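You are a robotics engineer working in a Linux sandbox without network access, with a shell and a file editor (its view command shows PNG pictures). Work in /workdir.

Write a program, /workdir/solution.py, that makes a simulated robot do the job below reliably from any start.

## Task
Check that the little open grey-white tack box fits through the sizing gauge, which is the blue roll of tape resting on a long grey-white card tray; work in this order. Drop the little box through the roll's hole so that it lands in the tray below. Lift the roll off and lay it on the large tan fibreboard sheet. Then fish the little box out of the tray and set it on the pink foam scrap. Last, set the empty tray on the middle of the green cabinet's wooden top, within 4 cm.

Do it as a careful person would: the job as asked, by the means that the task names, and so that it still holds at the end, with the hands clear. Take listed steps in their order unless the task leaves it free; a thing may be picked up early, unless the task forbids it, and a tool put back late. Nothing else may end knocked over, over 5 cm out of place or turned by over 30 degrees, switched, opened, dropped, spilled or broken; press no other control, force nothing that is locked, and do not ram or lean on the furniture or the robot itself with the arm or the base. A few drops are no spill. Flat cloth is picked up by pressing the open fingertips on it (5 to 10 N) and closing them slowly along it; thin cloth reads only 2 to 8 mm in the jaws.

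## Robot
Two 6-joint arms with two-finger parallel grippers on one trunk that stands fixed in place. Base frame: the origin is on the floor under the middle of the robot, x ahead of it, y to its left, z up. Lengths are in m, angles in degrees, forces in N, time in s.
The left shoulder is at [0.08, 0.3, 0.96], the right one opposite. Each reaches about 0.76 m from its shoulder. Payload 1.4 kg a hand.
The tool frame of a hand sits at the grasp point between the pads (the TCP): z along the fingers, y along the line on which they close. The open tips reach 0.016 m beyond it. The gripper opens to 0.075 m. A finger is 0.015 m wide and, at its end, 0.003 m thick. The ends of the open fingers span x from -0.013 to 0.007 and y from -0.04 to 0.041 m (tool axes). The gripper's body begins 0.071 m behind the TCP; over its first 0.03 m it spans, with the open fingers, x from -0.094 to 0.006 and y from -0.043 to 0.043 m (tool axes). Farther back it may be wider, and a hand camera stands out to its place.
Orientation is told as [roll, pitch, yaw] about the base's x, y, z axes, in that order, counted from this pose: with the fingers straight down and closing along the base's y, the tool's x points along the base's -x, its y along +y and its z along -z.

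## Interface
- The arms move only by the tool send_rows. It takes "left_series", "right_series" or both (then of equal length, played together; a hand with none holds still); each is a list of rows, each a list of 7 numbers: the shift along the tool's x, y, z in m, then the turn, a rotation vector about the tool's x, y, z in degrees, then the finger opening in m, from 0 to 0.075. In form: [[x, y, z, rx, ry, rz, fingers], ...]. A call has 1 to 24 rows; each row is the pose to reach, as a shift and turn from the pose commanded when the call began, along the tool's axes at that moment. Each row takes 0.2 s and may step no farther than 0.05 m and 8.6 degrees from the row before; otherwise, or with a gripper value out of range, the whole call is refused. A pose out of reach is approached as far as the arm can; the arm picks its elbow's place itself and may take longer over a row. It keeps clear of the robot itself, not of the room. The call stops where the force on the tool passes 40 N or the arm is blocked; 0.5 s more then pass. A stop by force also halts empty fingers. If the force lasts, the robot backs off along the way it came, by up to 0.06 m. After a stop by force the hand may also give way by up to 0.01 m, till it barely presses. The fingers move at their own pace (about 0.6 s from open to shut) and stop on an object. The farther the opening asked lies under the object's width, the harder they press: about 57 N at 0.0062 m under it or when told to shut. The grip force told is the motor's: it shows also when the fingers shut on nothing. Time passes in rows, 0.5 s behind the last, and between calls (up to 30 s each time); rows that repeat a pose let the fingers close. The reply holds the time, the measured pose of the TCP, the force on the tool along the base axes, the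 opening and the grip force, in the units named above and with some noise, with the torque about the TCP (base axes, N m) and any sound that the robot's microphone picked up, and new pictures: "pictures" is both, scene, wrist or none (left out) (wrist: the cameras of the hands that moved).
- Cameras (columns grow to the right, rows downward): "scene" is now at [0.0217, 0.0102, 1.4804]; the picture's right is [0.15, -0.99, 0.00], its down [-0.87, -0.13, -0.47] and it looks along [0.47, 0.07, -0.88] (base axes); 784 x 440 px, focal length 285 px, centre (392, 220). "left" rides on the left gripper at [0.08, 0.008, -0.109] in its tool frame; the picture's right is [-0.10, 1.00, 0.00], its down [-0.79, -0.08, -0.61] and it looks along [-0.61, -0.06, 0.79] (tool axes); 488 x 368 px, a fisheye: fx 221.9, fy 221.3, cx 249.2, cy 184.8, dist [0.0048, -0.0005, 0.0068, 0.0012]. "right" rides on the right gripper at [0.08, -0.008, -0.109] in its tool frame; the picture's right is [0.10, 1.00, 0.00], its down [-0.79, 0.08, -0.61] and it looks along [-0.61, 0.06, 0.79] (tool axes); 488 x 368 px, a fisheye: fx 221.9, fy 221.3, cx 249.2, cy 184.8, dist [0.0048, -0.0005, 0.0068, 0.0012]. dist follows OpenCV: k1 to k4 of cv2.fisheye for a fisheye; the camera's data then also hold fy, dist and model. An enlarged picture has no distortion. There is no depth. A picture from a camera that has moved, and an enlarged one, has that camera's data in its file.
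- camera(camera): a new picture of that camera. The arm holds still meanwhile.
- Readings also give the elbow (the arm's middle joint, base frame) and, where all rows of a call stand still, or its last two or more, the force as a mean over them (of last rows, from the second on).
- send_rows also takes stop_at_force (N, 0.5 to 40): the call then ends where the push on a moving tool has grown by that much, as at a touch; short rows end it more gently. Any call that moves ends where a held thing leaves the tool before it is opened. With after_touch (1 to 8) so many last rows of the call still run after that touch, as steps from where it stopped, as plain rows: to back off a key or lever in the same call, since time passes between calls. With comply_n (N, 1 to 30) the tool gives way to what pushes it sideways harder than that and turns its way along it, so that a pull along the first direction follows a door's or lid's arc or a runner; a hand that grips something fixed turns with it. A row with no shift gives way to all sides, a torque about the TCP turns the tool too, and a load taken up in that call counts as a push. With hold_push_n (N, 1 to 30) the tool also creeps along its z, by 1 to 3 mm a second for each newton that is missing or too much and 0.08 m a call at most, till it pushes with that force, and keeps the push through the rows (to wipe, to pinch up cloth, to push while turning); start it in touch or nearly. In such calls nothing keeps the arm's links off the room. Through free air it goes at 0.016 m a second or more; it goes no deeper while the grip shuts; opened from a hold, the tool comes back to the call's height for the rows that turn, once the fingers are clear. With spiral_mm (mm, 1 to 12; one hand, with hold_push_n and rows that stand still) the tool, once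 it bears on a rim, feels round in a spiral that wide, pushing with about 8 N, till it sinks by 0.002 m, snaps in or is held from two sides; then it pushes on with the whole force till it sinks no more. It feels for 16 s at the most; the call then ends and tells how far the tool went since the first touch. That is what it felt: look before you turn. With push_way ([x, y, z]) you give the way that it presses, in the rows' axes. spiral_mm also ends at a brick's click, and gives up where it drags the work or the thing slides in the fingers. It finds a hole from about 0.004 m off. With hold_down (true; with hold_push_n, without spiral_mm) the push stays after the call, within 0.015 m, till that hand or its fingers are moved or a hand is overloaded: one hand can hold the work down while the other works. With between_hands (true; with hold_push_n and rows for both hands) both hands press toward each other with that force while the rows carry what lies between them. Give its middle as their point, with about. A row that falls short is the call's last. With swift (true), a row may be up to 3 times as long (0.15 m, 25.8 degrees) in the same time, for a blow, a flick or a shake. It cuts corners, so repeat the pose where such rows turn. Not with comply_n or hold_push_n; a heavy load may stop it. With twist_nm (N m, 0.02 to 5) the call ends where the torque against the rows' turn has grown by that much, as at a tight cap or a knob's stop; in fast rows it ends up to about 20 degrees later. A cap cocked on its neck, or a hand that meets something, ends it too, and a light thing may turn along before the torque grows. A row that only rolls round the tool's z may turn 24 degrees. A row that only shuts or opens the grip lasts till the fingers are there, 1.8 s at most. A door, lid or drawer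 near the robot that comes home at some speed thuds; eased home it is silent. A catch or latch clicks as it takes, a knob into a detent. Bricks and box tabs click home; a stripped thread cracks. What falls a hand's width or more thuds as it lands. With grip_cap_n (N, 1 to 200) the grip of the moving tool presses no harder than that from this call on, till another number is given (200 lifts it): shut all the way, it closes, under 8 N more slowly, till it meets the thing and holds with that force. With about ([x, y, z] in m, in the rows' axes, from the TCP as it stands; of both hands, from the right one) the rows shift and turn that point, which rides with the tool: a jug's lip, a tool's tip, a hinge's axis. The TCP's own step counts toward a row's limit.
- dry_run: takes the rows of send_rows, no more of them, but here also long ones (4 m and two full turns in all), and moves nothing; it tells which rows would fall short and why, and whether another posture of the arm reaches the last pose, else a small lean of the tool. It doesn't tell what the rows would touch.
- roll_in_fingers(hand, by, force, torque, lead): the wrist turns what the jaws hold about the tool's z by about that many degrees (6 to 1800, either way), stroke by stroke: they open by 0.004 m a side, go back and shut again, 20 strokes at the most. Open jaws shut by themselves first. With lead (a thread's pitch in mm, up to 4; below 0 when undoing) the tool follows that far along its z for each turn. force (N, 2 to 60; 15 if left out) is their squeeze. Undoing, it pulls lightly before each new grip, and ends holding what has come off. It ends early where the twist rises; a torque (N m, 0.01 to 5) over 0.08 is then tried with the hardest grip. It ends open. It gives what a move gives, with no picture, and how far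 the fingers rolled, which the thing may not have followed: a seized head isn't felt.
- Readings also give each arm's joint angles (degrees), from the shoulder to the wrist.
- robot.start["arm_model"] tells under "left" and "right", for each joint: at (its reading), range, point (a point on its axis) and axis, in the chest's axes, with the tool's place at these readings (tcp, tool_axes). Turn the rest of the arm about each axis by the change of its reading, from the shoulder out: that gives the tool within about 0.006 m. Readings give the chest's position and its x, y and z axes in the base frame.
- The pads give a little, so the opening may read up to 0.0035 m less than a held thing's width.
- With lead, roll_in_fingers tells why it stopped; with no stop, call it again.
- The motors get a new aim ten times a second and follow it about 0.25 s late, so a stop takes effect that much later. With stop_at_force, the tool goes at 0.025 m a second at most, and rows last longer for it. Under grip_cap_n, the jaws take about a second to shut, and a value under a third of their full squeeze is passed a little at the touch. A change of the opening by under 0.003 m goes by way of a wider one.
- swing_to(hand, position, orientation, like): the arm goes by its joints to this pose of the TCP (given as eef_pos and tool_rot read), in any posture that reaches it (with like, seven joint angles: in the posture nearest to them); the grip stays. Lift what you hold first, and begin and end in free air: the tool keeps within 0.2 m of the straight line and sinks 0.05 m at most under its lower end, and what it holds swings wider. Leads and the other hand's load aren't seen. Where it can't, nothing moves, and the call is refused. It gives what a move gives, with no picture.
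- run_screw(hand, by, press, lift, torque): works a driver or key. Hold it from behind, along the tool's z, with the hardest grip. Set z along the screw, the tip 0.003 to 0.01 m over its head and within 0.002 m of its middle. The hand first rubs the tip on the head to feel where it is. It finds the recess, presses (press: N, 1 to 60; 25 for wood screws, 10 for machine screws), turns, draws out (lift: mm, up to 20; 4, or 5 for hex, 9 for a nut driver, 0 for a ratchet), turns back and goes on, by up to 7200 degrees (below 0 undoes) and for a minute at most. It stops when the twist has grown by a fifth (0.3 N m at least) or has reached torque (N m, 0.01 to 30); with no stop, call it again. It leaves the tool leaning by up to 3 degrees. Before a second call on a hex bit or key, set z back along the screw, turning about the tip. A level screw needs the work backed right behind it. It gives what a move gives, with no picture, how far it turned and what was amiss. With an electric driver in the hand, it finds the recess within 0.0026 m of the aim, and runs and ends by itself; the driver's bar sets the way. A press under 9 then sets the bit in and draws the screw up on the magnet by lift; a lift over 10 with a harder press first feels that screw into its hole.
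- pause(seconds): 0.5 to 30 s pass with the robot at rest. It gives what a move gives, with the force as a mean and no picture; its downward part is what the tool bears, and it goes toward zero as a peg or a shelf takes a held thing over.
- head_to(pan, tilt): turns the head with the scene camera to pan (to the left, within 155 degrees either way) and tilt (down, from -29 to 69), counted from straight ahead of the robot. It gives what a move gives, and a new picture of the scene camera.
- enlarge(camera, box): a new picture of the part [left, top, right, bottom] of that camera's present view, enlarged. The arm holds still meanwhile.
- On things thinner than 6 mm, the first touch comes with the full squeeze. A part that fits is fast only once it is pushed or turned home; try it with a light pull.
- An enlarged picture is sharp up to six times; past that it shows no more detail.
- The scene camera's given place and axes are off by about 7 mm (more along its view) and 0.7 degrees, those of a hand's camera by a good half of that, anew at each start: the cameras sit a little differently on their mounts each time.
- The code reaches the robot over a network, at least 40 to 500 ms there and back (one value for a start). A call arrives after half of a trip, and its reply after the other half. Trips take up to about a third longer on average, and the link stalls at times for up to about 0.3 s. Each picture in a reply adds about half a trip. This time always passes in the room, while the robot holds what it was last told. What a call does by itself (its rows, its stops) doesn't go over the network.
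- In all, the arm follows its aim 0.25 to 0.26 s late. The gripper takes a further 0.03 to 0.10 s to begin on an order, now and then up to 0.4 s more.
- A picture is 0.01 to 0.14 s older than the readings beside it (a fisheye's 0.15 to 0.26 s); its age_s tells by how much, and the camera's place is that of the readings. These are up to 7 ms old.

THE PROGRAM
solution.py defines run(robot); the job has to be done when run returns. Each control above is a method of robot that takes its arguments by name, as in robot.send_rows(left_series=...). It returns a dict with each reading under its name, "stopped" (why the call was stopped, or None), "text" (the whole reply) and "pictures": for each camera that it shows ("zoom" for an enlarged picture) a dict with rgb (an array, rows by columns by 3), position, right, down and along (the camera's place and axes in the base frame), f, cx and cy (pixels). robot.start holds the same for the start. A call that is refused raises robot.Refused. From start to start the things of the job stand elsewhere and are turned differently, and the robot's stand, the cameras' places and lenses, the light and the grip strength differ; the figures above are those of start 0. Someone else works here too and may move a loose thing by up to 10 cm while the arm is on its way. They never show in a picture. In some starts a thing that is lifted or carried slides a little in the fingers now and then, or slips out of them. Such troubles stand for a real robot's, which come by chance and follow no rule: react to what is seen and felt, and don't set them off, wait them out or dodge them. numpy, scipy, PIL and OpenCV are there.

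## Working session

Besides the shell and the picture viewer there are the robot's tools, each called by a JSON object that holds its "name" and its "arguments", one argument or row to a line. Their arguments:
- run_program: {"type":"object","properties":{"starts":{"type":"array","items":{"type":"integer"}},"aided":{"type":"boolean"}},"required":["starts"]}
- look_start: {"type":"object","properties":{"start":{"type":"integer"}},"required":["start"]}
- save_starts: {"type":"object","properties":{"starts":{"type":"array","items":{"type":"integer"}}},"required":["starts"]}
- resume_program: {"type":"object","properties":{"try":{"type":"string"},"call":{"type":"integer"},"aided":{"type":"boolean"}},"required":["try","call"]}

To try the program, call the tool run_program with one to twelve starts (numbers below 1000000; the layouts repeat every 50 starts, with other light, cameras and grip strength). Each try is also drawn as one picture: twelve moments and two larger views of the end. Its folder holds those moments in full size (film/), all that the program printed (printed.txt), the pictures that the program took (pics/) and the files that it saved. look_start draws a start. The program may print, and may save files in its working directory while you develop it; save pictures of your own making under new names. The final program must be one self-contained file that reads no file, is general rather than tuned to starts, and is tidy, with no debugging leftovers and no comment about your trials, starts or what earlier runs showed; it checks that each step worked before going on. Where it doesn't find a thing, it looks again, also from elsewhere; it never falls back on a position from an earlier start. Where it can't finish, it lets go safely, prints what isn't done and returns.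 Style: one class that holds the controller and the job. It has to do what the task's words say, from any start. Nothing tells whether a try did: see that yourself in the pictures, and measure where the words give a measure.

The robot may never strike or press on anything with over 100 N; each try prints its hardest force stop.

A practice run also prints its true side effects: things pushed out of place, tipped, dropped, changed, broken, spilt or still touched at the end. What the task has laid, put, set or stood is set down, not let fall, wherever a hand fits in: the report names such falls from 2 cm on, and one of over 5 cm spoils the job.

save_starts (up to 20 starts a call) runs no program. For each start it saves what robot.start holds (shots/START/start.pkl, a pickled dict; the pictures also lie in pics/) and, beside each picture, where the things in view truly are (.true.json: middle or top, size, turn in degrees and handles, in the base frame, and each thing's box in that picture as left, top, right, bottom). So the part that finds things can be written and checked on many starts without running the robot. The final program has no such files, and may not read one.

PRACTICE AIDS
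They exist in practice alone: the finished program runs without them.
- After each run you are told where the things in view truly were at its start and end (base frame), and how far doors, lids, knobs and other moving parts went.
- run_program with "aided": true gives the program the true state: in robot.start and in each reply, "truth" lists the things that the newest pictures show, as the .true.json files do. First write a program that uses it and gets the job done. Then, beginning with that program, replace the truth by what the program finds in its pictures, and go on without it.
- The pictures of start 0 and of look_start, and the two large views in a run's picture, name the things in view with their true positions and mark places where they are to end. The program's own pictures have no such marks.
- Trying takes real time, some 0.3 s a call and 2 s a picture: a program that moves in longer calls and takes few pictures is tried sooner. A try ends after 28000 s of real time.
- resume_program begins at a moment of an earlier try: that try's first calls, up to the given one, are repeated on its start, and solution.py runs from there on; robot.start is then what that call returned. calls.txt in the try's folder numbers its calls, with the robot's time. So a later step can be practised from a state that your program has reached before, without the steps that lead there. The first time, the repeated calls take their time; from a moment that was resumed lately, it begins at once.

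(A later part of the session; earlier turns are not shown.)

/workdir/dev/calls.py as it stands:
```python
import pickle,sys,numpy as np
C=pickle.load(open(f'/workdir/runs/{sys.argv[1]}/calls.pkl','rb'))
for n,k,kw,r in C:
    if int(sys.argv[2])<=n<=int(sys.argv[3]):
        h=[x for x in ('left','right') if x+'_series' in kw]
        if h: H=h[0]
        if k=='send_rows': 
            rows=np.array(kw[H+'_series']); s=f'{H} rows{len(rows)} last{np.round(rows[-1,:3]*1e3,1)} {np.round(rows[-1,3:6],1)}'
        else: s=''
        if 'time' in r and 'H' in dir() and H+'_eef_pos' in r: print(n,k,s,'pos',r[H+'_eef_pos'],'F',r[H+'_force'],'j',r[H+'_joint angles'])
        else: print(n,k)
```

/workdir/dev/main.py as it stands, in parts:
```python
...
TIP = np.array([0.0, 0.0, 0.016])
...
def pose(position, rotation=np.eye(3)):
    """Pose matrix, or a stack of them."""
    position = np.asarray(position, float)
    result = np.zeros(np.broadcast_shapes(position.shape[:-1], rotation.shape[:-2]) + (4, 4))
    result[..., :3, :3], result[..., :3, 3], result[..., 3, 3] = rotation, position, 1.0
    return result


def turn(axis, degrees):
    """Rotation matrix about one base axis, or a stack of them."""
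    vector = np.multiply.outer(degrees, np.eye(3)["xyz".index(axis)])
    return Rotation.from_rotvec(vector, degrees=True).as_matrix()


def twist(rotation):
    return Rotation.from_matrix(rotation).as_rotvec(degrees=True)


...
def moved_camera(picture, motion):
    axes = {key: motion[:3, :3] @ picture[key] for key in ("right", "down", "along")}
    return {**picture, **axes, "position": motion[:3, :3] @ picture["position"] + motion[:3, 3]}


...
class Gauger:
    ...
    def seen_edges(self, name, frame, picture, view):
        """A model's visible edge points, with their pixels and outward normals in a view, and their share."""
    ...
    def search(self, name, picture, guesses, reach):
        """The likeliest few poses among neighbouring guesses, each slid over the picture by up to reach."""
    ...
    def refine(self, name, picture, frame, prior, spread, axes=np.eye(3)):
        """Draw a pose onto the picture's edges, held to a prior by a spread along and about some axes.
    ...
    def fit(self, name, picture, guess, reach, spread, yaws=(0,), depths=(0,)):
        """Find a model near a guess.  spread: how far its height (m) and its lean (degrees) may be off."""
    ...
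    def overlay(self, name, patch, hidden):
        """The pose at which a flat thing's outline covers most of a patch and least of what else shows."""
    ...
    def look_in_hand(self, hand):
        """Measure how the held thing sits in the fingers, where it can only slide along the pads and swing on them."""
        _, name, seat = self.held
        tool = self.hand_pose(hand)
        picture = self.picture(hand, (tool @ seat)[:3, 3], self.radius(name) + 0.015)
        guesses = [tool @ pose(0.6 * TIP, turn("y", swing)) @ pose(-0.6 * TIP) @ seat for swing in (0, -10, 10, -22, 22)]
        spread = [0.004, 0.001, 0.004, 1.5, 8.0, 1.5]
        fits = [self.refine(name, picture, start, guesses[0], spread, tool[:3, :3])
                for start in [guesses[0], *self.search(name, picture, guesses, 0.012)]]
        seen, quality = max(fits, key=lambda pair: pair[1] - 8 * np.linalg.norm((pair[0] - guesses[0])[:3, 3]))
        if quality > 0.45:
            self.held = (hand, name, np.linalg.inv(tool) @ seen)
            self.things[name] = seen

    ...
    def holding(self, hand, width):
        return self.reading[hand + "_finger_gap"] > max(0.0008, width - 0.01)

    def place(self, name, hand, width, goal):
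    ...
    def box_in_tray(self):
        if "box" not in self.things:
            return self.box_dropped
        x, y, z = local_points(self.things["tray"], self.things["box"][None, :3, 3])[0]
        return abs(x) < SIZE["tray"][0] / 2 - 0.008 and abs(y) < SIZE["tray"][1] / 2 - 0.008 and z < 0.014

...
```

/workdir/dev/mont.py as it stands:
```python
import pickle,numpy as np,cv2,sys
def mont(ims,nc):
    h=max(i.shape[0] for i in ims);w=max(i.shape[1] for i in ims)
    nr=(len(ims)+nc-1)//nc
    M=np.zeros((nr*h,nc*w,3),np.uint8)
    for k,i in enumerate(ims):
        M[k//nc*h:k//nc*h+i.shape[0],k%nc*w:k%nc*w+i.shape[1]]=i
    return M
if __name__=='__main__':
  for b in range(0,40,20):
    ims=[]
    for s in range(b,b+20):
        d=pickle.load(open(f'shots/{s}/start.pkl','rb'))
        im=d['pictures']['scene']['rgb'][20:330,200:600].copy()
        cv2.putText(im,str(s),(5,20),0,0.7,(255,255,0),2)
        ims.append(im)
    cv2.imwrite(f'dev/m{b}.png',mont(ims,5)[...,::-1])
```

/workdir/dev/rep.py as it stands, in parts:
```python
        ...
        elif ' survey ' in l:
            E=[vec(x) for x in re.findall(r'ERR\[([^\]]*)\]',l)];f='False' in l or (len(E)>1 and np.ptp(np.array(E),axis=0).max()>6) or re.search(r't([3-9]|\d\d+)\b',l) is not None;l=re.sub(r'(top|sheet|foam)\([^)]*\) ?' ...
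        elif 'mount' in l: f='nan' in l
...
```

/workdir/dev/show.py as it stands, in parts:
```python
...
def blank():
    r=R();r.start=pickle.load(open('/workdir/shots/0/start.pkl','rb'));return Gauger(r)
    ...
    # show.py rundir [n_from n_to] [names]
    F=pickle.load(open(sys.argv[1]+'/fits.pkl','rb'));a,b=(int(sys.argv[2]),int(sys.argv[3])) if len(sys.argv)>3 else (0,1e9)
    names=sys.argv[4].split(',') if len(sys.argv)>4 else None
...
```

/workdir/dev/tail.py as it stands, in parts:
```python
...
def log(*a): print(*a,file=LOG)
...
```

```bash
cd /workdir; dev/lg 011_start77 140 170 200; echo; dev/lg 010_start57 215 240 200; echo; dev/lg 011_start70 100 135 200; cd dev; python show.py ../runs/011_start77 150 166 tray; cp a.png b.png;  python show.py ../runs/010_start57 218 240 tray; python -c "
import cv2,numpy as np
a=cv2.imread('a.png');b=cv2.imread('b.png');print(a.shape,b.shape);cv2.imwrite('a.png',np.vstack([b,a]))"
```

```text
[140]   look tray True q0.79 [-0.1 -4.4 -0.1] [-0.9 -0.5 -0.5] bias [4.8 8.0 7.3] [-0.7 -2.2 -0.6] 
[142]     appr True (0.568 -0.063 0.925 h45 s-11 t46) miss [-1.5 -3.5 6.3] calls 2 F [0.9 1.2 1.5]
[143]   look tray True q0.80 [-0.2 -1.0 -0.2] [0.2 0.3 0.1] bias [5.5 8.8 7.5] [-1.0 -2.4 -0.8] 
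[147]     appr True (0.568 -0.063 0.919 h45 s-11 t46) miss [0.5 0.3 0.6] calls 4 F [-0.3 -1.1 1.4]
[149]     appr True (0.568 -0.063 0.896 h45 s-11 t46) miss [0.8 -0.3 0.9] calls 2 F [0.2 -0.1 1.7]
[151]   grip 0.0 0.0023 27.9
[154]   inhand True q0.76 [-0.3 0.0 -0.9] [-0.0 0.6 0.2] gap 0.0023 ERR[-0.9 -0.9 1.6]t2
[157]   inhand True q0.77 [17.7 0.2 5.8] [-0.4 20.0 0.4] gap 0.0023 ERR[-4.6 -8.1 -14.5]t0
[163]     appr True (0.618 0.035 0.937 h50 s-12 t50) miss [0.6 -0.2 2.8] calls 6 F [2.4 1.8 0.4]
[164] STOP stopped in row 2 (right hand): the force on the tool changed by as much as was asked; the commanded pose now lies on the row's line, as far along as the tool got
[165]     appr False (0.618 0.035 0.925 h50 s-12 t50) miss [0.8 0.1 4.8] calls 2 F [3.8 2.1 0.2]
[166]   letgo tray ERR[-4.0 -6.5 -10.4]t2 ([0.675, 0.046, 0.915], [0.897, 0.933], -130.0)
[168]   grip 0.019 0.0183 0.1

[216]   grip 0.0 0.0023 26.0
[219]   inhand True q0.58 [-0.3 -0.0 -0.9] [-0.1 0.4 -0.4] gap 0.0023 ERR[-2.3 1.0 0.8]t2
[224]   inhand True q0.74 [6.6 -0.3 2.0] [0.2 19.1 0.3] gap 0.0023 ERR[2.2 6.3 -6.0]t5
[236]     appr True (0.688 0.064 0.919 h-30 s11 t50) miss [-0.6 0.1 -2.8] calls 12 F [-2.5 1.5 -1.6]
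[237] STOP stopped in row 2 (left hand): the force on the tool changed by as much as was asked; the commanded pose now lies on the row's line, as far along as the tool got
[238]     appr False (0.688 0.064 0.907 h-30 s11 t50) miss [-1.5 0.5 -3.9] calls 2 F [9.5 -3.9 0.5]
[239]   letgo tray ERR[-2.8 6.3 -5.7]t2 ([0.732, 0.108, 0.893], [0.877, 0.91], -121.0)

[100]   look tray True q0.79 [-0.1 1.8 5.0] [0.3 -0.5 -0.4] bias [5.5 7.8 4.9] [-1.2 -2.1 1.7] 
[102]     appr True (0.515 -0.061 0.927 h-45 s-0 t38) miss [-2.7 -0.2 3.3] calls 2 F [-2.2 -1.1 -0.7]
[103]   look tray True q0.82 [-0.7 1.2 0.3] [0.2 0.3 -0.2] bias [5.6 6.5 4.6] [-1.5 -2.3 1.8] 
[111]     appr True (0.515 -0.061 0.921 h-45 s-0 t38) miss [0.9 0.7 3.6] calls 8 F [1.7 1.4 0.9]
[113]     appr True (0.515 -0.061 0.895 h-45 s-0 t38) miss [-0.6 0.4 1.5] calls 2 F [5.5 5.6 4.1]
[115]   grip 0.0 0.0011 0.1
[118]   inhand True q0.54 [0.8 0.1 -2.4] [0.3 21.3 -0.3] gap 0.0011 ERR[24.5 20.3 41.5]t0
[121]   inhand False q0.42 [0.0 0.0 0.0] [0.0 -0.0 -0.0] gap 0.0011 ERR[155.4 -180.5 34.0]t0
[122]   look foam True q0.94 [4.1 5.7 -2.1] [-0.4 1.7 0.8] bias [1.1 1.1 6.6] [-1.2 -4.1 1.0] ERR[158.8 -175.0 32.0]t0
[128]     appr True (0.672 -0.269 0.902 h30 s0 t50) miss [0.8 -0.7 -1.1] calls 6 F [1.3 0.0 -2.6]
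[132]     appr True (0.672 -0.269 0.890 h30 s0 t50) miss [-0.6 -0.9 0.4] calls 4 F [7.4 0.1 0.6]
[133]   letgo box ERR[153.1 -181.2 -1.7]t0 ([0.512, -0.065, 0.882], [0.874, 0.89], 46.0)
[135]   grip 0.018 0.0171 0.1
2
2
(360, 1440, 3) (360, 1440, 3)
```

View /workdir/dev/a.png

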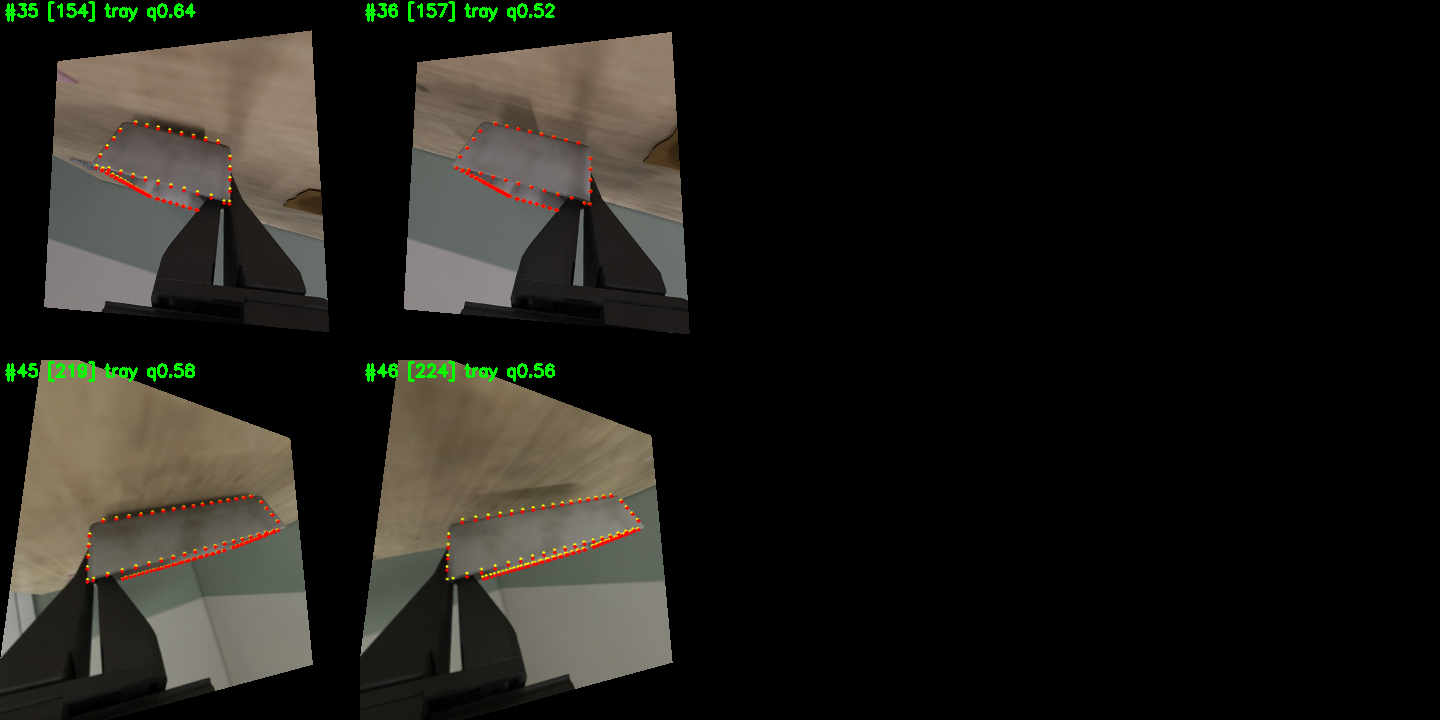

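```bash
cd /workdir; dev/lg 011_start70 96 98 330; dev/lg 011_start70 140 170 330 | head -12; python - <<'EOF'
import pickle
C=pickle.load(open('runs/011_start70/calls.pkl','rb'))
for n,k,kw,r in C:
    if 112<=n<=122 and 'time' in r: print(n,k,{a:b for a,b in kw.items() if 'series' not in a},r['time'],r['right_finger_gap'],r['right_grip_force'],r['right_force'],r['right_eef_pos'])
print(C[113][3]['text'][:600])
EOF
python dev/calls.py 011_start67 62 92 | cut -c1-190; cd dev; python show.py ../runs/011_start70 94 122 tray,box
```

```text
[97] survey True 7 roll(0.470 0.126 0.882 y0 t0)ERR[1.9 -3.5 -1.5]t0 tray(0.537 -0.047 0.885 y44 t0)ERR[-1.4 -3.7 0.0]t0 box(0.536 -0.049 0.882 y45 t0)ERR[-1.8 -4.0 0.0]t0 sheet(0.472 0.128 0.872 y0 t0) foam(0.666 -0.245 0.872 y0 t0)
[97] plan box foam ('right', '(0.515 -0.061 0.895 h-45 s-0 t38)', 0.016, 0.0015, 'foam') 1.2s
[144] survey True 7 roll(0.470 0.126 0.882 y0 t0)ERR[1.9 -3.5 -1.5]t0 tray(0.536 -0.048 0.885 y44 t0)ERR[-1.4 -3.5 0.0]t0 box(0.511 -0.068 0.882 y45 t0)ERR[-1.0 -3.4 0.0]t0 sheet(0.470 0.128 0.872 y0 t0) foam(0.666 -0.245 0.872 y0 t0)
[144] plan box foam ('right', '(0.518 -0.085 0.895 h45 s0 t38)', 0.011, 0.0015, 'foam') 0.2s
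[147]   look tray True q0.76 [-1.7 -8.7 1.1] [0.8 -0.1 -0.2] bias [6.3 8.3 5.6] [-1.9 -3.7 1.2] 
[149]     appr True (0.518 -0.085 0.927 h45 s0 t38) miss [1.9 -1.8 7.1] calls 2 F [-0.3 -0.8 2.5]
[150]   look tray True q0.74 [0.6 -0.6 -0.2] [0.1 -0.3 -0.1] bias [6.0 9.1 5.8] [-1.9 -3.4 1.2] 
[154]     appr True (0.518 -0.085 0.921 h45 s0 t38) miss [-0.1 -1.1 -0.6] calls 4 F [-1.2 -0.9 1.2]
[156]     appr True (0.518 -0.085 0.895 h45 s0 t38) miss [0.6 -0.4 1.5] calls 2 F [-0.3 -0.8 1.6]
[158]   grip 0.0 0.0019 24.6
[161]   inhand True q0.88 [1.7 0.0 -0.6] [0.2 0.8 -0.2] gap 0.0019 ERR[-1.4 -4.9 2.1]t1
[164]   inhand True q0.73 [0.2 -0.9 -0.9] [1.0 -1.5 0.4] gap 0.0019 ERR[-5.4 -9.4 3.2]t2
[165]   look foam True q0.93 [3.6 5.1 -1.8] [-0.4 0.2 0.5] bias [2.0 4.2 7.6] [-1.5 -3.7 0.7] ERR[-2.1 -4.3 1.3]t2
[169]     appr True (0.661 -0.261 0.902 h-0 s1 t38) miss [-0.2 0.1 1.7] calls 4 F [-3.0 -1.0 -2.8]
112 send_rows {'stop_at_force': 20} 123.5 0.0163 0.0 [5.5, 6.7, 2.9] [0.5159, -0.0523, 0.9015]
113 pause {'seconds': 0.5} 124.5 0.0163 0.1 [5.5, 5.6, 4.1] [0.516, -0.0523, 0.9014]
114 send_rows {'grip_cap_n': 25} 125.9 0.0011 0.5 [4.9, 5.2, 2.9] [0.5172, -0.0516, 0.9015]
115 pause {'seconds': 0.5} 127.0 0.0011 0.1 [4.7, 4.3, 2.7] [0.5172, -0.0516, 0.9015]
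116 send_rows {} 128.2 0.0011 0.0 [-8.2, -8.0, -2.5] [0.5181, -0.05, 0.9395]
117 pause {'seconds': 0.5} 129.3 0.0011 0.0 [-5.9, -5.2, -1.4] [0.5181, -0.05, 0.9397]
119 send_rows {} 133.5 0.0011 0.2 [1.2, 0.2, 1.4] [0.6782, -0.2628, 0.9315]
120 pause {'seconds': 0.5} 134.6 0.0011 0.0 [1.0, -0.2, 1.6] [0.6781, -0.2628, 0.9313]
time: 125.9
left_eef_pos: [0.2787, 0.3004, 1.0]
left_tool_rot: [0.0, -24.6, -0.1]
left_force: [-0.3, 0.3, 0.5]
left_mean force: [0.01, -0.04, 0.34]
left_moment: [-0.02, 0.03, -0.04]
left_finger_gap: 0.0749
left_grip_force: 0.0
left_joint angles: [-0.1, -24.8, 0.0, 120.1, 60.1, 89.9, -0.2]
left_elbow: [-0.031, 0.3001, 1.1998]
right_eef_pos: [0.5172, -0.0516, 0.9015]
right_tool_rot: [2.6, -40.3, -44.9]
right_force: [4.9, 5.2, 2.9]
right_mean force: [4.92, 4.89, 2.75]
right_moment: [0.04, 0.11, 0.0]
right_finger_gap: 0.0011
right_grip_force: 0.5
right_joint angles: [36.5, 53.1, 0.0, 48.2, 68.2, 1
62 enlarge
63 enlarge
64 send_rows left rows4 last[29.5 13.1 34. ] [-1.5  4.8  1.4] pos [0.5848, 0.01, 0.9395] F [-8.1, 3.8, -2.6] j [31.2, 59.9, 0.0, 28.9, 54.8, 101.2, 11.8]
65 pause  pos [0.5839, 0.0113, 0.9365] F [5.6, -3.8, 2.0] j [31.1, 60.5, 0.0, 28.1, 55.7, 101.1, 11.7]
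66 pause  pos [0.5839, 0.0113, 0.9364] F [5.2, -3.5, 2.2] j [31.1, 60.5, 0.0, 28.1, 55.7, 101.1, 11.7]
67 enlarge
68 send_rows left rows1 last[2.9 1.7 0.7] [-0.4  1.   0.3] pos [0.582, 0.0135, 0.9271] F [-0.2, -0.6, -0.1] j [31.0, 63.0, 0.0, 24.8, 58.4, 101.2, 11.7]
69 pause  pos [0.5859, 0.0114, 0.9343] F [8.8, -6.3, 2.5] j [31.0, 62.8, 0.0, 24.2, 57.7, 101.1, 11.7]
70 pause  pos [0.586, 0.0114, 0.9343] F [8.2, -6.0, 2.9] j [31.0, 62.8, 0.0, 24.2, 57.6, 101.1, 11.7]
71 send_rows left rows1 last[ 1.6  2.9 -1.3] [ 0. -0. -0.] pos [0.5891, 0.0103, 0.9499] F [-5.2, 3.2, -0.3] j [30.9, 58.5, 0.0, 30.0, 53.1, 101.1, 11.7]
72 pause  pos [0.5823, 0.0146, 0.9441] F [-11.5, 7.0, -2.7] j [30.9, 58.5, 0.0, 30.4, 55.0, 101.1, 11.7]
73 pause  pos [0.5824, 0.0146, 0.9442] F [-11.3, 6.0, -2.4] j [30.9, 58.5, 0.0, 30.4, 55.0, 101.1, 11.6]
74 send_rows left rows1 last[-0.2  0.9  0.5] [ 0. -0. -0.] pos [0.5833, 0.0174, 0.9401] F [-3.1, 1.0, -1.8] j [30.6, 58.5, 0.0, 31.3, 54.5, 101.0, 11.4]
75 pause  pos [0.5833, 0.0174, 0.9399] F [-7.6, 3.8, -2.8] j [30.6, 58.5, 0.0, 31.2, 54.5, 101.0, 11.4]
76 send_rows left rows1 last[-0.3 -0.4  0.4] [ 0. -0. -0.] pos [0.5835, 0.0174, 0.9395] F [-5.8, 2.3, -0.5] j [30.6, 58.9, 0.0, 30.5, 54.9, 101.1, 11.4]
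77 pause  pos [0.5835, 0.0174, 0.9395] F [-4.9, 2.6, -0.8] j [30.6, 58.9, 0.0, 30.5, 54.9, 101.1, 11.4]
78 send_rows left rows4 last[-10.3  -9.1  35.8] [-0. -0. -0.] pos [0.5851, 0.017, 0.9084] F [4.4, -2.4, -1.6] j [30.6, 68.4, 0.0, 17.8, 61.8, 101.0, 11.4]
79 pause  pos [0.5881, 0.0153, 0.9184] F [4.2, -3.9, -0.2] j [30.6, 67.5, 0.0, 17.7, 61.1, 101.0, 11.4]
80 pause  pos [0.5933, 0.0118, 0.9252] F [4.4, -2.2, -0.1] j [30.6, 67.0, 0.0, 17.8, 59.5, 101.0, 11.4]
81 pause  pos [0.5932, 0.0119, 0.9252] F [3.4, -3.2, 0.5] j [30.6, 67.0, 0.0, 17.9, 59.5, 101.0, 11.4]
82 send_rows left rows2 last[-6.4 -5.5 17.8] [-0. -0.  0.] pos [0.5954, 0.0098, 0.9434] F [-4.6, 2.3, 2.1] j [30.7, 66.0, 0.0, 16.6, 59.7, 101.0, 11.3]
83 pause  pos [0.5935, 0.0117, 0.9386] F [-4.7, 2.6, 0.9] j [30.6, 66.1, 0.0, 17.0, 60.1, 101.0, 11.3]
84 pause  pos [0.5923, 0.0126, 0.9365] F [-2.9, 2.2, 0.8] j [30.6, 66.4, 0.0, 16.7, 60.6, 101.0, 11.3]
85 pause  pos [0.5923, 0.0126, 0.9365] F [-4.0, 1.2, -0.1] j [30.6, 66.4, 0.0, 16.6, 60.6, 101.0, 11.3]
86 send_rows left rows2 last[ -5.2   3.2 -25.3] [-0.1 -0.1  0.1] pos [0.5762, 0.0227, 0.9261] F [6.2, -2.4, -1.1] j [30.5, 64.9, 0.0, 20.3, 63.5, 101.0, 11.3]
87 pause  pos [0.5795, 0.0203, 0.9405] F [6.0, -3.7, 0.0] j [30.6, 63.7, 0.0, 20.0, 62.8, 101.0, 11.3]
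88 pause  pos [0.579, 0.0205, 0.9386] F [6.4, -4.1, 0.2] j [30.6, 63.7, 0.0, 20.4, 62.7, 101.0, 11.3]
89 send_rows left rows13 last[ 259.8  215.  -229.4] [ -6.1  19.3 -13.7] pos [0.308, 0.3158, 0.9839] F [-3.7, -0.2, -4.8] j [-2.2, -12.4, 0.0, 114.3, 60.0, 91.5, -2.7]
90 pause  pos [0.3059, 0.3156, 0.9841] F [-2.0, -1.1, -4.5] j [-2.2, -12.4, 0.0, 114.2, 60.6, 91.5, -2.7]
91 pause  pos [0.3059, 0.3156, 0.9841] F [-2.1, -0.7, -4.1] j [-2.2, -12.4, 0.0, 114.2, 60.5, 91.5, -2.7]
92 send_rows left rows2 last[ 0.9 -1.3 -6.3] [ 1.1 -1.3 -0.3] pos [0.3079, 0.314, 0.997] F [4.7, -1.7, 2.7] j [-2.5, -13.8, 0.0, 112.6, 61.4, 90.3, -2.8]
6
```

View /workdir/dev/a.png

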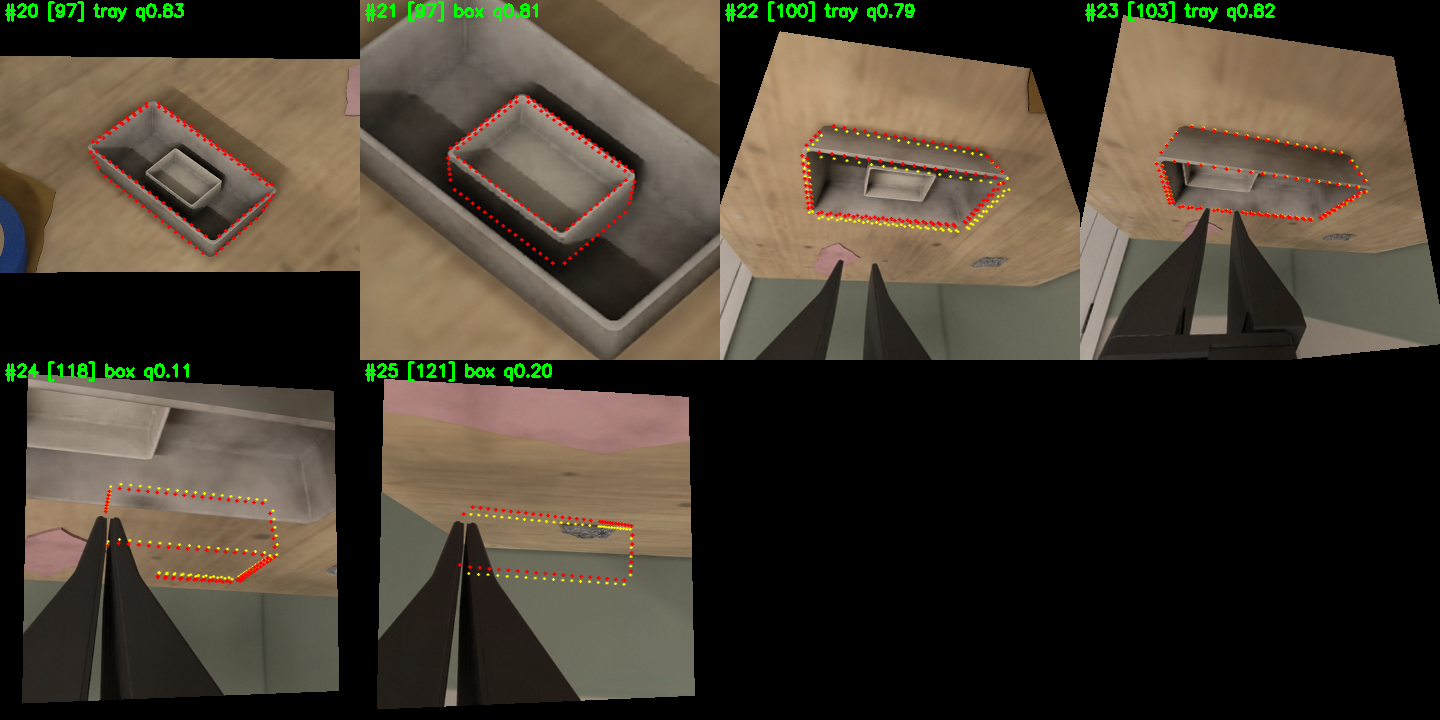

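```bash
cd /workdir; grep -ah "grip 0.0 0.00[01]\|grip 0.0 0.0 " runs/*/log.txt | awk '{print $4,$5}' | sort | uniq -c | sort -k2 | head -50 | tr '\n' ';'; echo; grep -ah "grip 0.0 " runs/01*/log.txt | awk '{print $5}' | sort -n | head -8 | tr '\n' ' '; echo; cat dev/t10.py | head -60; nproc
```

```text
      1 0.0 10.0;      1 0.0 10.1;      1 0.0 17.9;      1 0.0 2.5;      1 0.0 20.4;      1 0.0 20.8;      1 0.0 22.6;      1 0.0 25.4;      1 0.0 26.4;      1 0.0 29.9;      1 0.0 31.0;      1 0.0 31.1;      1 0.0 31.5;      1 0.0 31.9;      1 0.0 33.0;      1 0.0 38.6;      1 0.0 4.8;      1 0.0 40.3;      1 0.0 41.8;      1 0.0 43.1;      1 0.0 43.5;      1 0.0 9.3;      1 0.0 9.6;      1 0.0 9.8;      1 0.0011 0.1;      1 0.0019 24.6;      1 0.0019 24.9;      1 0.0019 28.5;      1 0.0019 28.7;      1 0.0019 28.8;
0.1 20.2 20.3 20.3 20.5 20.5 20.7 20.7 
from show import *
import glob
np.set_printoptions(precision=1,suppress=True,linewidth=190)
def rp(r,h): return pose(r[h+'_eef_pos'],Rotation.from_euler("xyz",r[h+"_tool_rot"],degrees=True).as_matrix()@DOWN)
def ik(hand,T):
    sh=Gauger.shoulder(hand);w=T[:3,3]+T[:3,:3]@[-0.044,0,-0.1664];d=w-sh;q1=np.degrees(np.arctan2(d[1],d[0]));P=turn('z',q1).T
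    A=P@T[:3,:3];out,_,rise=P@d;slope=np.arctan2(A[2,2],A[0,2]);out-=.02+.074*np.cos(slope);rise-=.074*np.sin(slope)
    u,f,span=.264,.2522,np.hypot(out,rise);bend=np.arccos(np.clip((span**2-u*u-f*f)/(2*u*f),-1,1));lift=np.arctan2(rise,out)+np.arctan2(f*np.sin(bend),u+f*np.cos(bend))
    return np.array([q1,90-np.degrees(lift),np.degrees(bend),np.degrees(lift-bend-slope),(u+f-span)*1e3])
if __name__=='__main__':
  rows=[]
  for f in sorted(glob.glob('../runs/009*/calls.pkl')):
    s=int(f.split('start')[1].split('/')[0]);st=pickle.load(open(f'../shots/{s}/start.pkl','rb'));aim={h:rp(st,h) for h in SIDE}
    C=pickle.load(open(f,'rb'));last={}
    for (n,k,kw,r),(n2,k2,kw2,r2) in zip(C,C[1:]):
        if k!='send_rows': continue
        h='left' if 'left_series' in kw else 'right';x=np.array(kw[h+'_series'][-1]);aim[h]=aim[h]@pose(x[:3],Rotation.from_rotvec(x[3:6],degrees=True).as_matrix())
        if r['stopped']: aim[h]=rp(r2,h)
        if k2!='pause': continue
        a=ik(h,aim[h]);b=ik(h,rp(r2,h));d=a-last.get(h,a);last[h]=a
        rows.append(np.r_[a,b-a,d,(rp(r2,h)-aim[h])[:3,3]*1e3])
        if s==7 and 95<n<120: print(n,'cmd',a,'read-cmd',(b-a)[:4],'dcmd',d[:4],'joint',r2[h+'_joint angles'][1],r2[h+'_joint angles'][3],'miss',rows[-1][-3:])
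  R_=np.array(rows)
  for lo,hi in ((-9,6),(6,12),(12,20),(20,35),(35,60),(60,300)):
    m=(R_[:,4]>lo)&(R_[:,4]<=hi);print(lo,hi,m.sum(),'jerr mean',R_[m,5:9].mean(0),'sd',R_[m,5:9].std(0),'miss sd',R_[m,-3:].std(0),'max',abs(R_[m,-3:]).max(0))
  import matplotlib; matplotlib.use('Agg'); import matplotlib.pyplot as P
  fig,ax=P.subplots(1,4,figsize=(16,4))
  for j in range(4): ax[j].scatter(np.clip(R_[:,10+j],-8,8),R_[:,5+j],c=np.clip(R_[:,4],0,60),s=8,cmap='jet')
  P.savefig('a.png')
2
```

```bash
cd /workdir/dev; python - <<'EOF'
s=open('main.py').read()
def rep(a,b,n=1):
    global s
    assert s.count(a)==n,(s.count(a),a)
    s=s.replace(a,b)
def cut(a,b,new=''):
    global s
    i=s.index(a);j=s.index(b,i);s=s[:i]+new+s[j:]
rep('''        return self.reading[hand + "_finger_gap"] > max(0.0008, width - 0.01)
''','''        return self.reading[hand + "_finger_gap"] > max(0.0008, width - 0.01) and self.reading[hand + "_grip_force"] > 4
''')
cut('''        seen, quality = max(fits, key=lambda pair: pair[1] - 8''','''        if quality > 0.45:
            self.held''','''        counts = [len(self.seen_edges(name, frame, picture, picture)[0]) for frame, _ in fits]
        scores = [quality * np.sqrt(count / (max(counts) + 1)) - 6 * np.linalg.norm((frame - guesses[0])[:3, 3])
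                  - 0.003 * np.linalg.norm(twist(frame[:3, :3] @ guesses[0][:3, :3].T))
                  for (frame, quality), count in zip(fits, counts)]
        seen, quality = fits[np.argmax(scores)]
''')
open('main.py','w').write(s)
EOF
cat > t14.py <<'EOF'
from show import *
import glob,re
np.set_printoptions(precision=1,suppress=True,linewidth=200)
g=blank();ims=[]
for run in sorted(sum([glob.glob('../runs/%s*'%a) for a in sys.argv[1:]],[])):
    F=pickle.load(open(run+'/fits.pkl','rb'));L=open(run+'/log.txt').read()
    for f in F:
        if f['a']==('hand',):
            g.things=dict(f['things']);g.outline=f['outline'];c=f['picture'];tool=c['tool']
            seat=np.linalg.inv(tool)@f['guess'];g.held=('left',f['name'],seat)
            g.hand_pose=lambda h:tool;g.picture=lambda *a:c
            g.look_in_hand('left');B=g.held[2];d=(B-seat)[:3,3]*1e3;r=twist(B[:3,:3]@seat[:3,:3].T)
            m=re.search(r'\[%d\] +inhand (.*)'%f['n'],L)[1];old=np.array([float(x) for x in re.findall(r'\[([^\]]*)\]',m)[1].split()])
            if np.linalg.norm(d)>5 or np.linalg.norm(r)>5 or np.linalg.norm(old)>5 or B is seat:
                print(len(ims),run[8:],f['n'],f['name'],B is not seat,d,r,'| old',m)
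                im=overlay(g,f['name'],tool@B,c,300,f['guess'],1.6);cv2.putText(im,str(len(ims)),(4,16),0,.55,(0,255,0),2);ims.append(im)
cv2.imwrite('a.png',mont(ims[:20],5))
EOF
time python t14.py 010 011
```

```text
0 010_start55 173 box True [-1.7 -1.5  4.6] [-2.1 -1.7  2.5] | old True q0.72 [-1.7 -1.5 4.6] [-2.1 -1.7 2.5] gap 0.0384 ERR[-5.0 -2.8 -6.2]t9
1 010_start57 165 box True [ 0.3 -0.1 -2.9] [ 0.4  5.1 -0.7] | old True q0.74 [0.3 -0.1 -2.9] [0.4 5.1 -0.7] gap 0.034 ERR[-1.0 -0.7 3.2]t1
2 010_start57 168 box True [-0.7  1.1  4.2] [-0.5 -4.5  0.4] | old True q0.66 [0.1 0.3 2.5] [0.0 -5.0 0.7] gap 0.034 ERR[-2.2 -3.1 0.2]t4
3 010_start57 224 tray True [-1.3  0.2 -1.4] [-0.4 -0.3 -0.6] | old True q0.74 [6.6 -0.3 2.0] [0.2 19.1 0.3] gap 0.0023 ERR[2.2 6.3 -6.0]t5
4 010_start60 48 box True [ 2.6 -0.5  4.6] [ 1.1 -7.1 -0.3] | old True q0.72 [2.6 -0.5 4.6] [1.1 -7.1 -0.3] gap 0.0338 ERR[1.2 -1.9 -3.0]t8
5 010_start60 55 box True [6.7 0.1 1.8] [-0.3 11.9  0.3] | old True q0.60 [-0.2 0.0 0.8] [1.1 -5.6 -1.4] gap 0.0338 ERR[1.8 2.2 0.2]t3
6 010_start63 46 box True [ 2.5 -0.5  6.9] [ 0.5 -3.4  0.4] | old True q0.86 [2.5 -0.5 6.9] [0.5 -3.4 0.4] gap 0.0343 ERR[7.0 2.2 -1.7]t3
7 011_start70 118 box False [0. 0. 0.] [0. 0. 0.] | old True q0.54 [0.8 0.1 -2.4] [0.3 21.3 -0.3] gap 0.0011 ERR[24.5 20.3 41.5]t0
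8 011_start70 121 box False [0. 0. 0.] [ 0. -0.  0.] | old False q0.42 [0.0 0.0 0.0] [0.0 -0.0 -0.0] gap 0.0011 ERR[155.4 -180.5 34.0]t0
9 011_start77 77 roll True [1.8 0.1 6.2] [ 0.7 -3.8 -0.5] | old True q0.81 [1.8 0.1 6.2] [0.7 -3.8 -0.5] gap 0.0164 ERR[0.7 0.2 2.4]t4
10 011_start77 157 tray True [-0.2 -0.   0.1] [0.1 0.1 0. ] | old True q0.77 [17.7 0.2 5.8] [-0.4 20.0 0.4] gap 0.0023 ERR[-4.6 -8.1 -14.5]t0
real	0m39.977s
user	0m40.094s
sys	0m0.823s
```

View /workdir/dev/a.png

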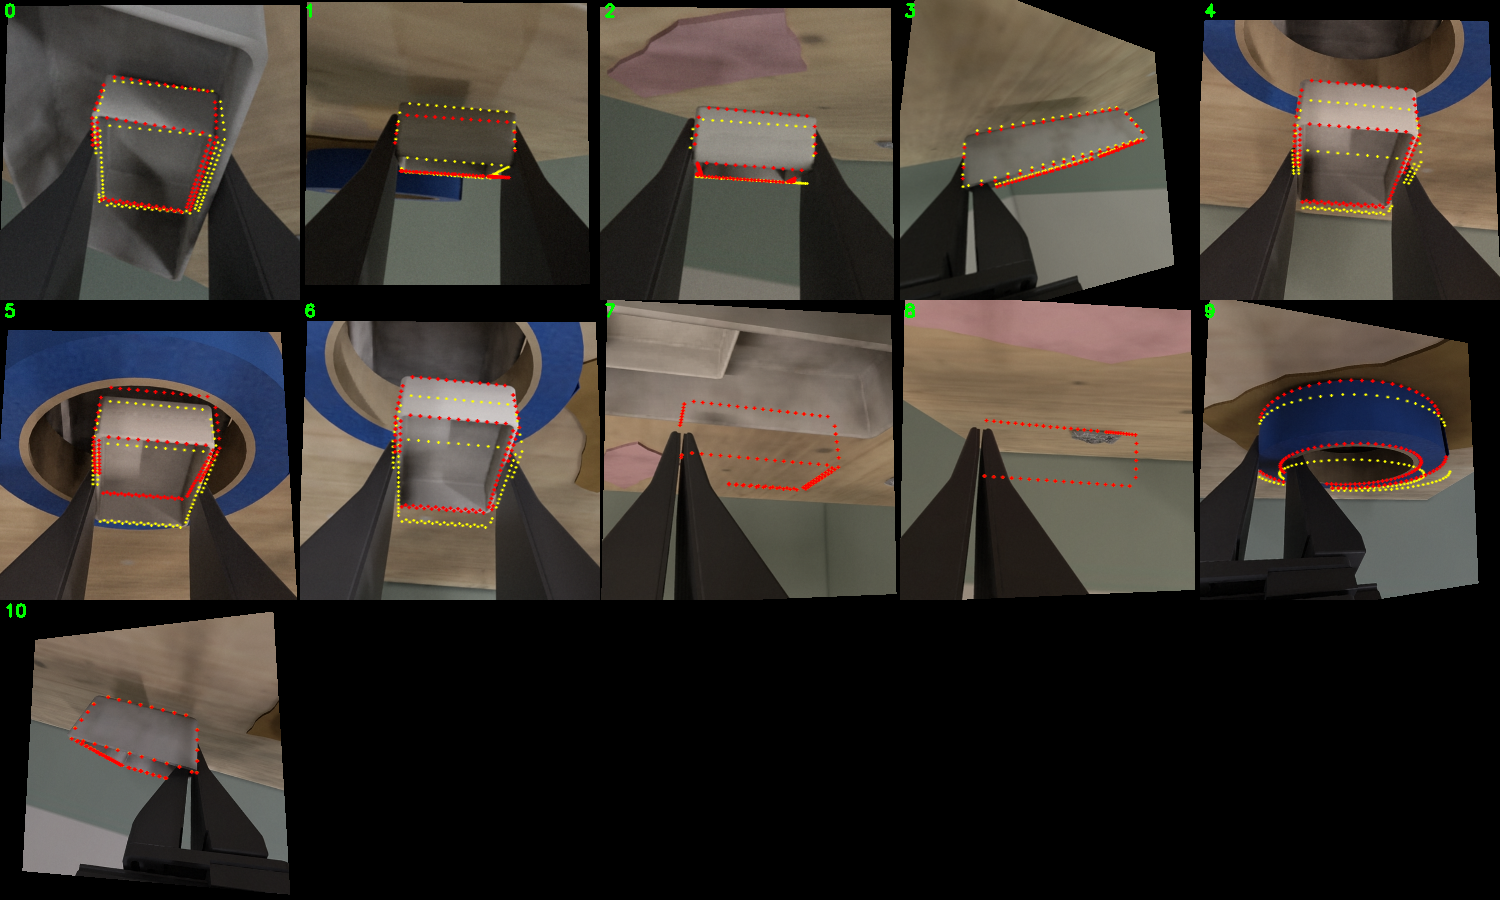

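```bash
cd /workdir/dev; cat > t15.py <<'EOF'
from show import *
np.set_printoptions(precision=2,suppress=True,linewidth=200)
g=blank()
for run,n in (('010_start57',165),('010_start57',168),('010_start57',224),('010_start60',48),('010_start60',55),('010_start63',46),('011_start77',77),('011_start77',157)):
    f=next(f for f in pickle.load(open('../runs/'+run+'/fits.pkl','rb')) if f['a']==('hand',) and f['n']==n)
    g.things=dict(f['things']);c=f['picture'];tool=c['tool'];seat=np.linalg.inv(tool)@f['guess'];name=f['name']
    guesses = [tool @ pose(0.6 * TIP, turn("y", swing)) @ pose(-0.6 * TIP) @ seat for swing in (0, -10, 10, -22, 22)]
    print(run,n,name)
    for st in [guesses[0],*g.search(name,c,guesses,.012)]:
        T,q=g.refine(name,c,st,guesses[0],[0.004, 0.001, 0.004, 1.5, 8.0, 1.5],tool[:3,:3]);B=np.linalg.inv(tool)@T
        print('   q%.2f N%d'%(q,len(g.seen_edges(name,T,c,c)[0])),(B-seat)[:3,3]*1e3,twist(B[:3,:3]@seat[:3,:3].T)[1].round(1))
EOF
python t15.py
```

```text
010_start57 165 box
   q0.55 N83 [ 0.63  0.2  -0.19] 0.4
   q0.59 N64 [ 6.4  -0.68  0.17] 21.5
   q0.74 N80 [ 0.34 -0.1  -2.94] 5.1
   q0.57 N85 [-1.49  1.3   2.75] -0.2
   q0.36 N83 [-7.39 -6.41  2.92] -12.0
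010_start57 168 box
   q0.48 N31 [ 0.81  0.23 -0.45] 0.8
   q0.66 N76 [0.11 0.25 2.54] -5.0
   q0.49 N59 [ 4.58 -0.4  -3.27] 19.3
   q0.40 N75 [-0.17  0.3   1.5 ] -6.9
   q0.66 N85 [-0.75  1.14  4.17] -4.5
010_start57 224 tray
   q0.56 N90 [-1.28  0.25 -1.36] -0.3
   q0.56 N90 [-1.25  0.28 -1.5 ] -0.2
   q0.74 N57 [ 6.62 -0.35  1.99] 19.1
   q0.55 N90 [-1.38  0.22 -1.18] -0.4
   q0.38 N90 [-2.81  0.28 -7.48] -9.0
010_start60 48 box
   q0.50 N91 [-0.91  0.34  3.08] 3.6
   q0.72 N98 [ 2.6  -0.49  4.63] -7.1
   q0.61 N92 [ 3.4  -0.01  7.45] -1.5
   q0.52 N99 [-2.68 -2.97  2.36] 8.2
   q0.47 N91 [ 1.32 -0.09  2.53] -20.0
010_start60 55 box
   q0.54 N95 [-0.32  0.03  0.76] -5.8
   q0.49 N94 [-0.51  0.07  0.92] -5.7
   q0.55 N96 [-0.24  0.01  0.75] -5.6
   q0.60 N104 [6.74 0.11 1.81] 11.9
   q0.51 N115 [ 9.14 -0.37  5.14] 20.3
010_start63 46 box
   q0.29 N91 [-0.04  0.34  2.39] -0.3
   q0.86 N94 [ 2.48 -0.46  6.86] -3.4
   q0.86 N94 [ 2.47 -0.46  6.88] -3.4
   q0.70 N105 [ 7.78 -0.03  8.99] 10.9
   q0.53 N86 [-2.92 -0.28  2.67] 16.3
011_start77 77 roll
   q0.81 N121 [1.75 0.08 6.16] -3.8
   q0.81 N121 [1.75 0.09 6.16] -3.8
   q0.47 N119 [6.78 0.17 3.98] -7.7
   q0.42 N117 [ 0.05 -0.85 -1.44] -10.4
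   q0.15 N118 [-2.4   0.17 -1.57] 7.9
011_start77 157 tray
   q0.52 N76 [-0.42 -0.03  0.29] 0.1
   q0.77 N57 [17.7   0.24  5.83] 20.0
   q0.53 N76 [-0.21 -0.05  0.07] 0.1
   q0.52 N76 [-0.42 -0.03  0.29] 0.1
   q0.34 N78 [6.63 0.   1.87] -5.5
```

```bash
cd /workdir/dev; sed -i 's/ - 6 \* np.linalg.norm((frame - guesses\[0\])/ - 10 * np.linalg.norm((frame - guesses[0])/; s/ - 0.003 \* np.linalg.norm(twist(frame/ - 0.008 * np.linalg.norm(twist(frame/' main.py; cat > t16.py <<'EOF'
from show import *
import glob,re
np.set_printoptions(precision=1,suppress=True,linewidth=200)
g=blank();ims=[]
for run in sorted(sum([glob.glob('../runs/%s*'%a) for a in sys.argv[1:]],[])):
    F=pickle.load(open(run+'/fits.pkl','rb'));o=[]
    for f in F:
        if f['name']=='tray' and f['a']!=('hand',) and 'tool' in f['picture']:
            g.things=dict(f['things'])
            if 'box' not in g.things or not g.box_in_tray(): continue
            c=f['picture'];M=g.things['tray']@np.linalg.inv(f['T']);c={**moved_camera(c,M),'tool':M@c['tool']}
            K=g.things['box'];share=g.seen_edges('box',K,c,c)[4]
            T0,q0=g.refine('box',c,K,K,[.003,.003,.001,1,1,3])
            T,q=g.fit('box',c,K,.035,(.002,1.0))
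            o.append('[%d] sh%.2f q0 %.2f d%.0f | q%.2f d%.0f'%(f['n'],share,q0,np.linalg.norm((T0-K)[:2,3])*1e3,q,np.linalg.norm((T-K)[:2,3])*1e3))
    print(run[8:],'   '.join(o))
EOF
time python t16.py 010 011
```

```text
010_start52 [99] sh0.85 q0 0.69 d0 | q0.68 d1   [104] sh0.79 q0 0.62 d1 | q0.62 d1
010_start53 [104] sh0.81 q0 0.79 d0 | q0.78 d0   [107] sh0.64 q0 0.66 d1 | q0.65 d1
010_start54 [103] sh1.00 q0 0.82 d0 | q0.82 d1   [108] sh0.96 q0 0.82 d1 | q0.83 d1
010_start55 [114] sh1.00 q0 0.69 d1 | q0.68 d1   [119] sh1.00 q0 0.71 d1 | q0.72 d1   [154] sh1.00 q0 0.53 d2 | q0.53 d2   [159] sh1.00 q0 0.51 d2 | q0.53 d2
010_start57 [100] sh0.79 q0 0.60 d0 | q0.60 d0   [105] sh0.28 q0 0.47 d1 | q0.17 d34
010_start58 [102] sh1.00 q0 0.87 d0 | q0.87 d0   [107] sh0.96 q0 0.86 d0 | q0.86 d0
010_start6 [107] sh1.00 q0 0.86 d0 | q0.86 d0   [112] sh0.94 q0 0.74 d1 | q0.76 d1
010_start60 [125] sh1.00 q0 0.87 d1 | q0.89 d1   [131] sh1.00 q0 0.81 d1 | q0.81 d1
010_start61 [110] sh1.00 q0 0.89 d0 | q0.89 d1   [115] sh0.98 q0 0.88 d1 | q0.87 d1
010_start62 [106] sh0.81 q0 0.74 d0 | q0.73 d1   [111] sh0.78 q0 0.65 d1 | q0.65 d1
010_start63 [114] sh0.85 q0 0.74 d0 | q0.73 d1   [117] sh0.80 q0 0.77 d1 | q0.77 d1
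010_start64 [99] sh1.00 q0 0.83 d0 | q0.84 d0   [104] sh1.00 q0 0.82 d1 | q0.81 d1
011_start55 [100] sh1.00 q0 0.82 d1 | q0.78 d1   [103] sh1.00 q0 0.74 d1 | q0.71 d2
011_start65 [101] sh1.00 q0 0.80 d1 | q0.79 d1   [104] sh0.90 q0 0.73 d1 | q0.70 d1
011_start66 [98] sh0.86 q0 0.77 d0 | q0.77 d0   [101] sh0.82 q0 0.76 d0 | q0.76 d0
011_start67 [145] sh1.00 q0 0.82 d0 | q0.81 d0   [148] sh1.00 q0 0.75 d0 | q0.75 d0
011_start68 [99] sh1.00 q0 0.79 d0 | q0.80 d1   [102] sh0.95 q0 0.84 d1 | q0.85 d1
011_start69 [99] sh1.00 q0 0.81 d0 | q0.80 d0   [102] sh1.00 q0 0.70 d0 | q0.70 d0
011_start70 [100] sh0.81 q0 0.67 d0 | q0.67 d0   [103] sh0.75 q0 0.13 d3 | q0.72 d30   [147] sh0.67 q0 0.84 d0 | q0.83 d0   [150] sh0.59 q0 0.78 d0 | q0.79 d0
011_start72 [98] sh0.81 q0 0.75 d0 | q0.74 d1   [101] sh0.70 q0 0.70 d0 | q0.71 d1
011_start73 [96] sh0.80 q0 0.76 d1 | q0.76 d1   [99] sh0.47 q0 0.58 d1 | q0.24 d52
011_start74 [102] sh1.00 q0 0.70 d1 | q0.70 d1   [105] sh0.87 q0 0.64 d1 | q0.65 d2
011_start76 [98] sh1.00 q0 0.80 d0 | q0.80 d1   [101] sh0.96 q0 0.82 d1 | q0.81 d1
011_start77 [98] sh1.00 q0 0.84 d0 | q0.84 d0   [101] sh0.95 q0 0.80 d1 | q0.80 d1
real	0m4.026s
user	0m4.034s
sys	0m0.175s
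```

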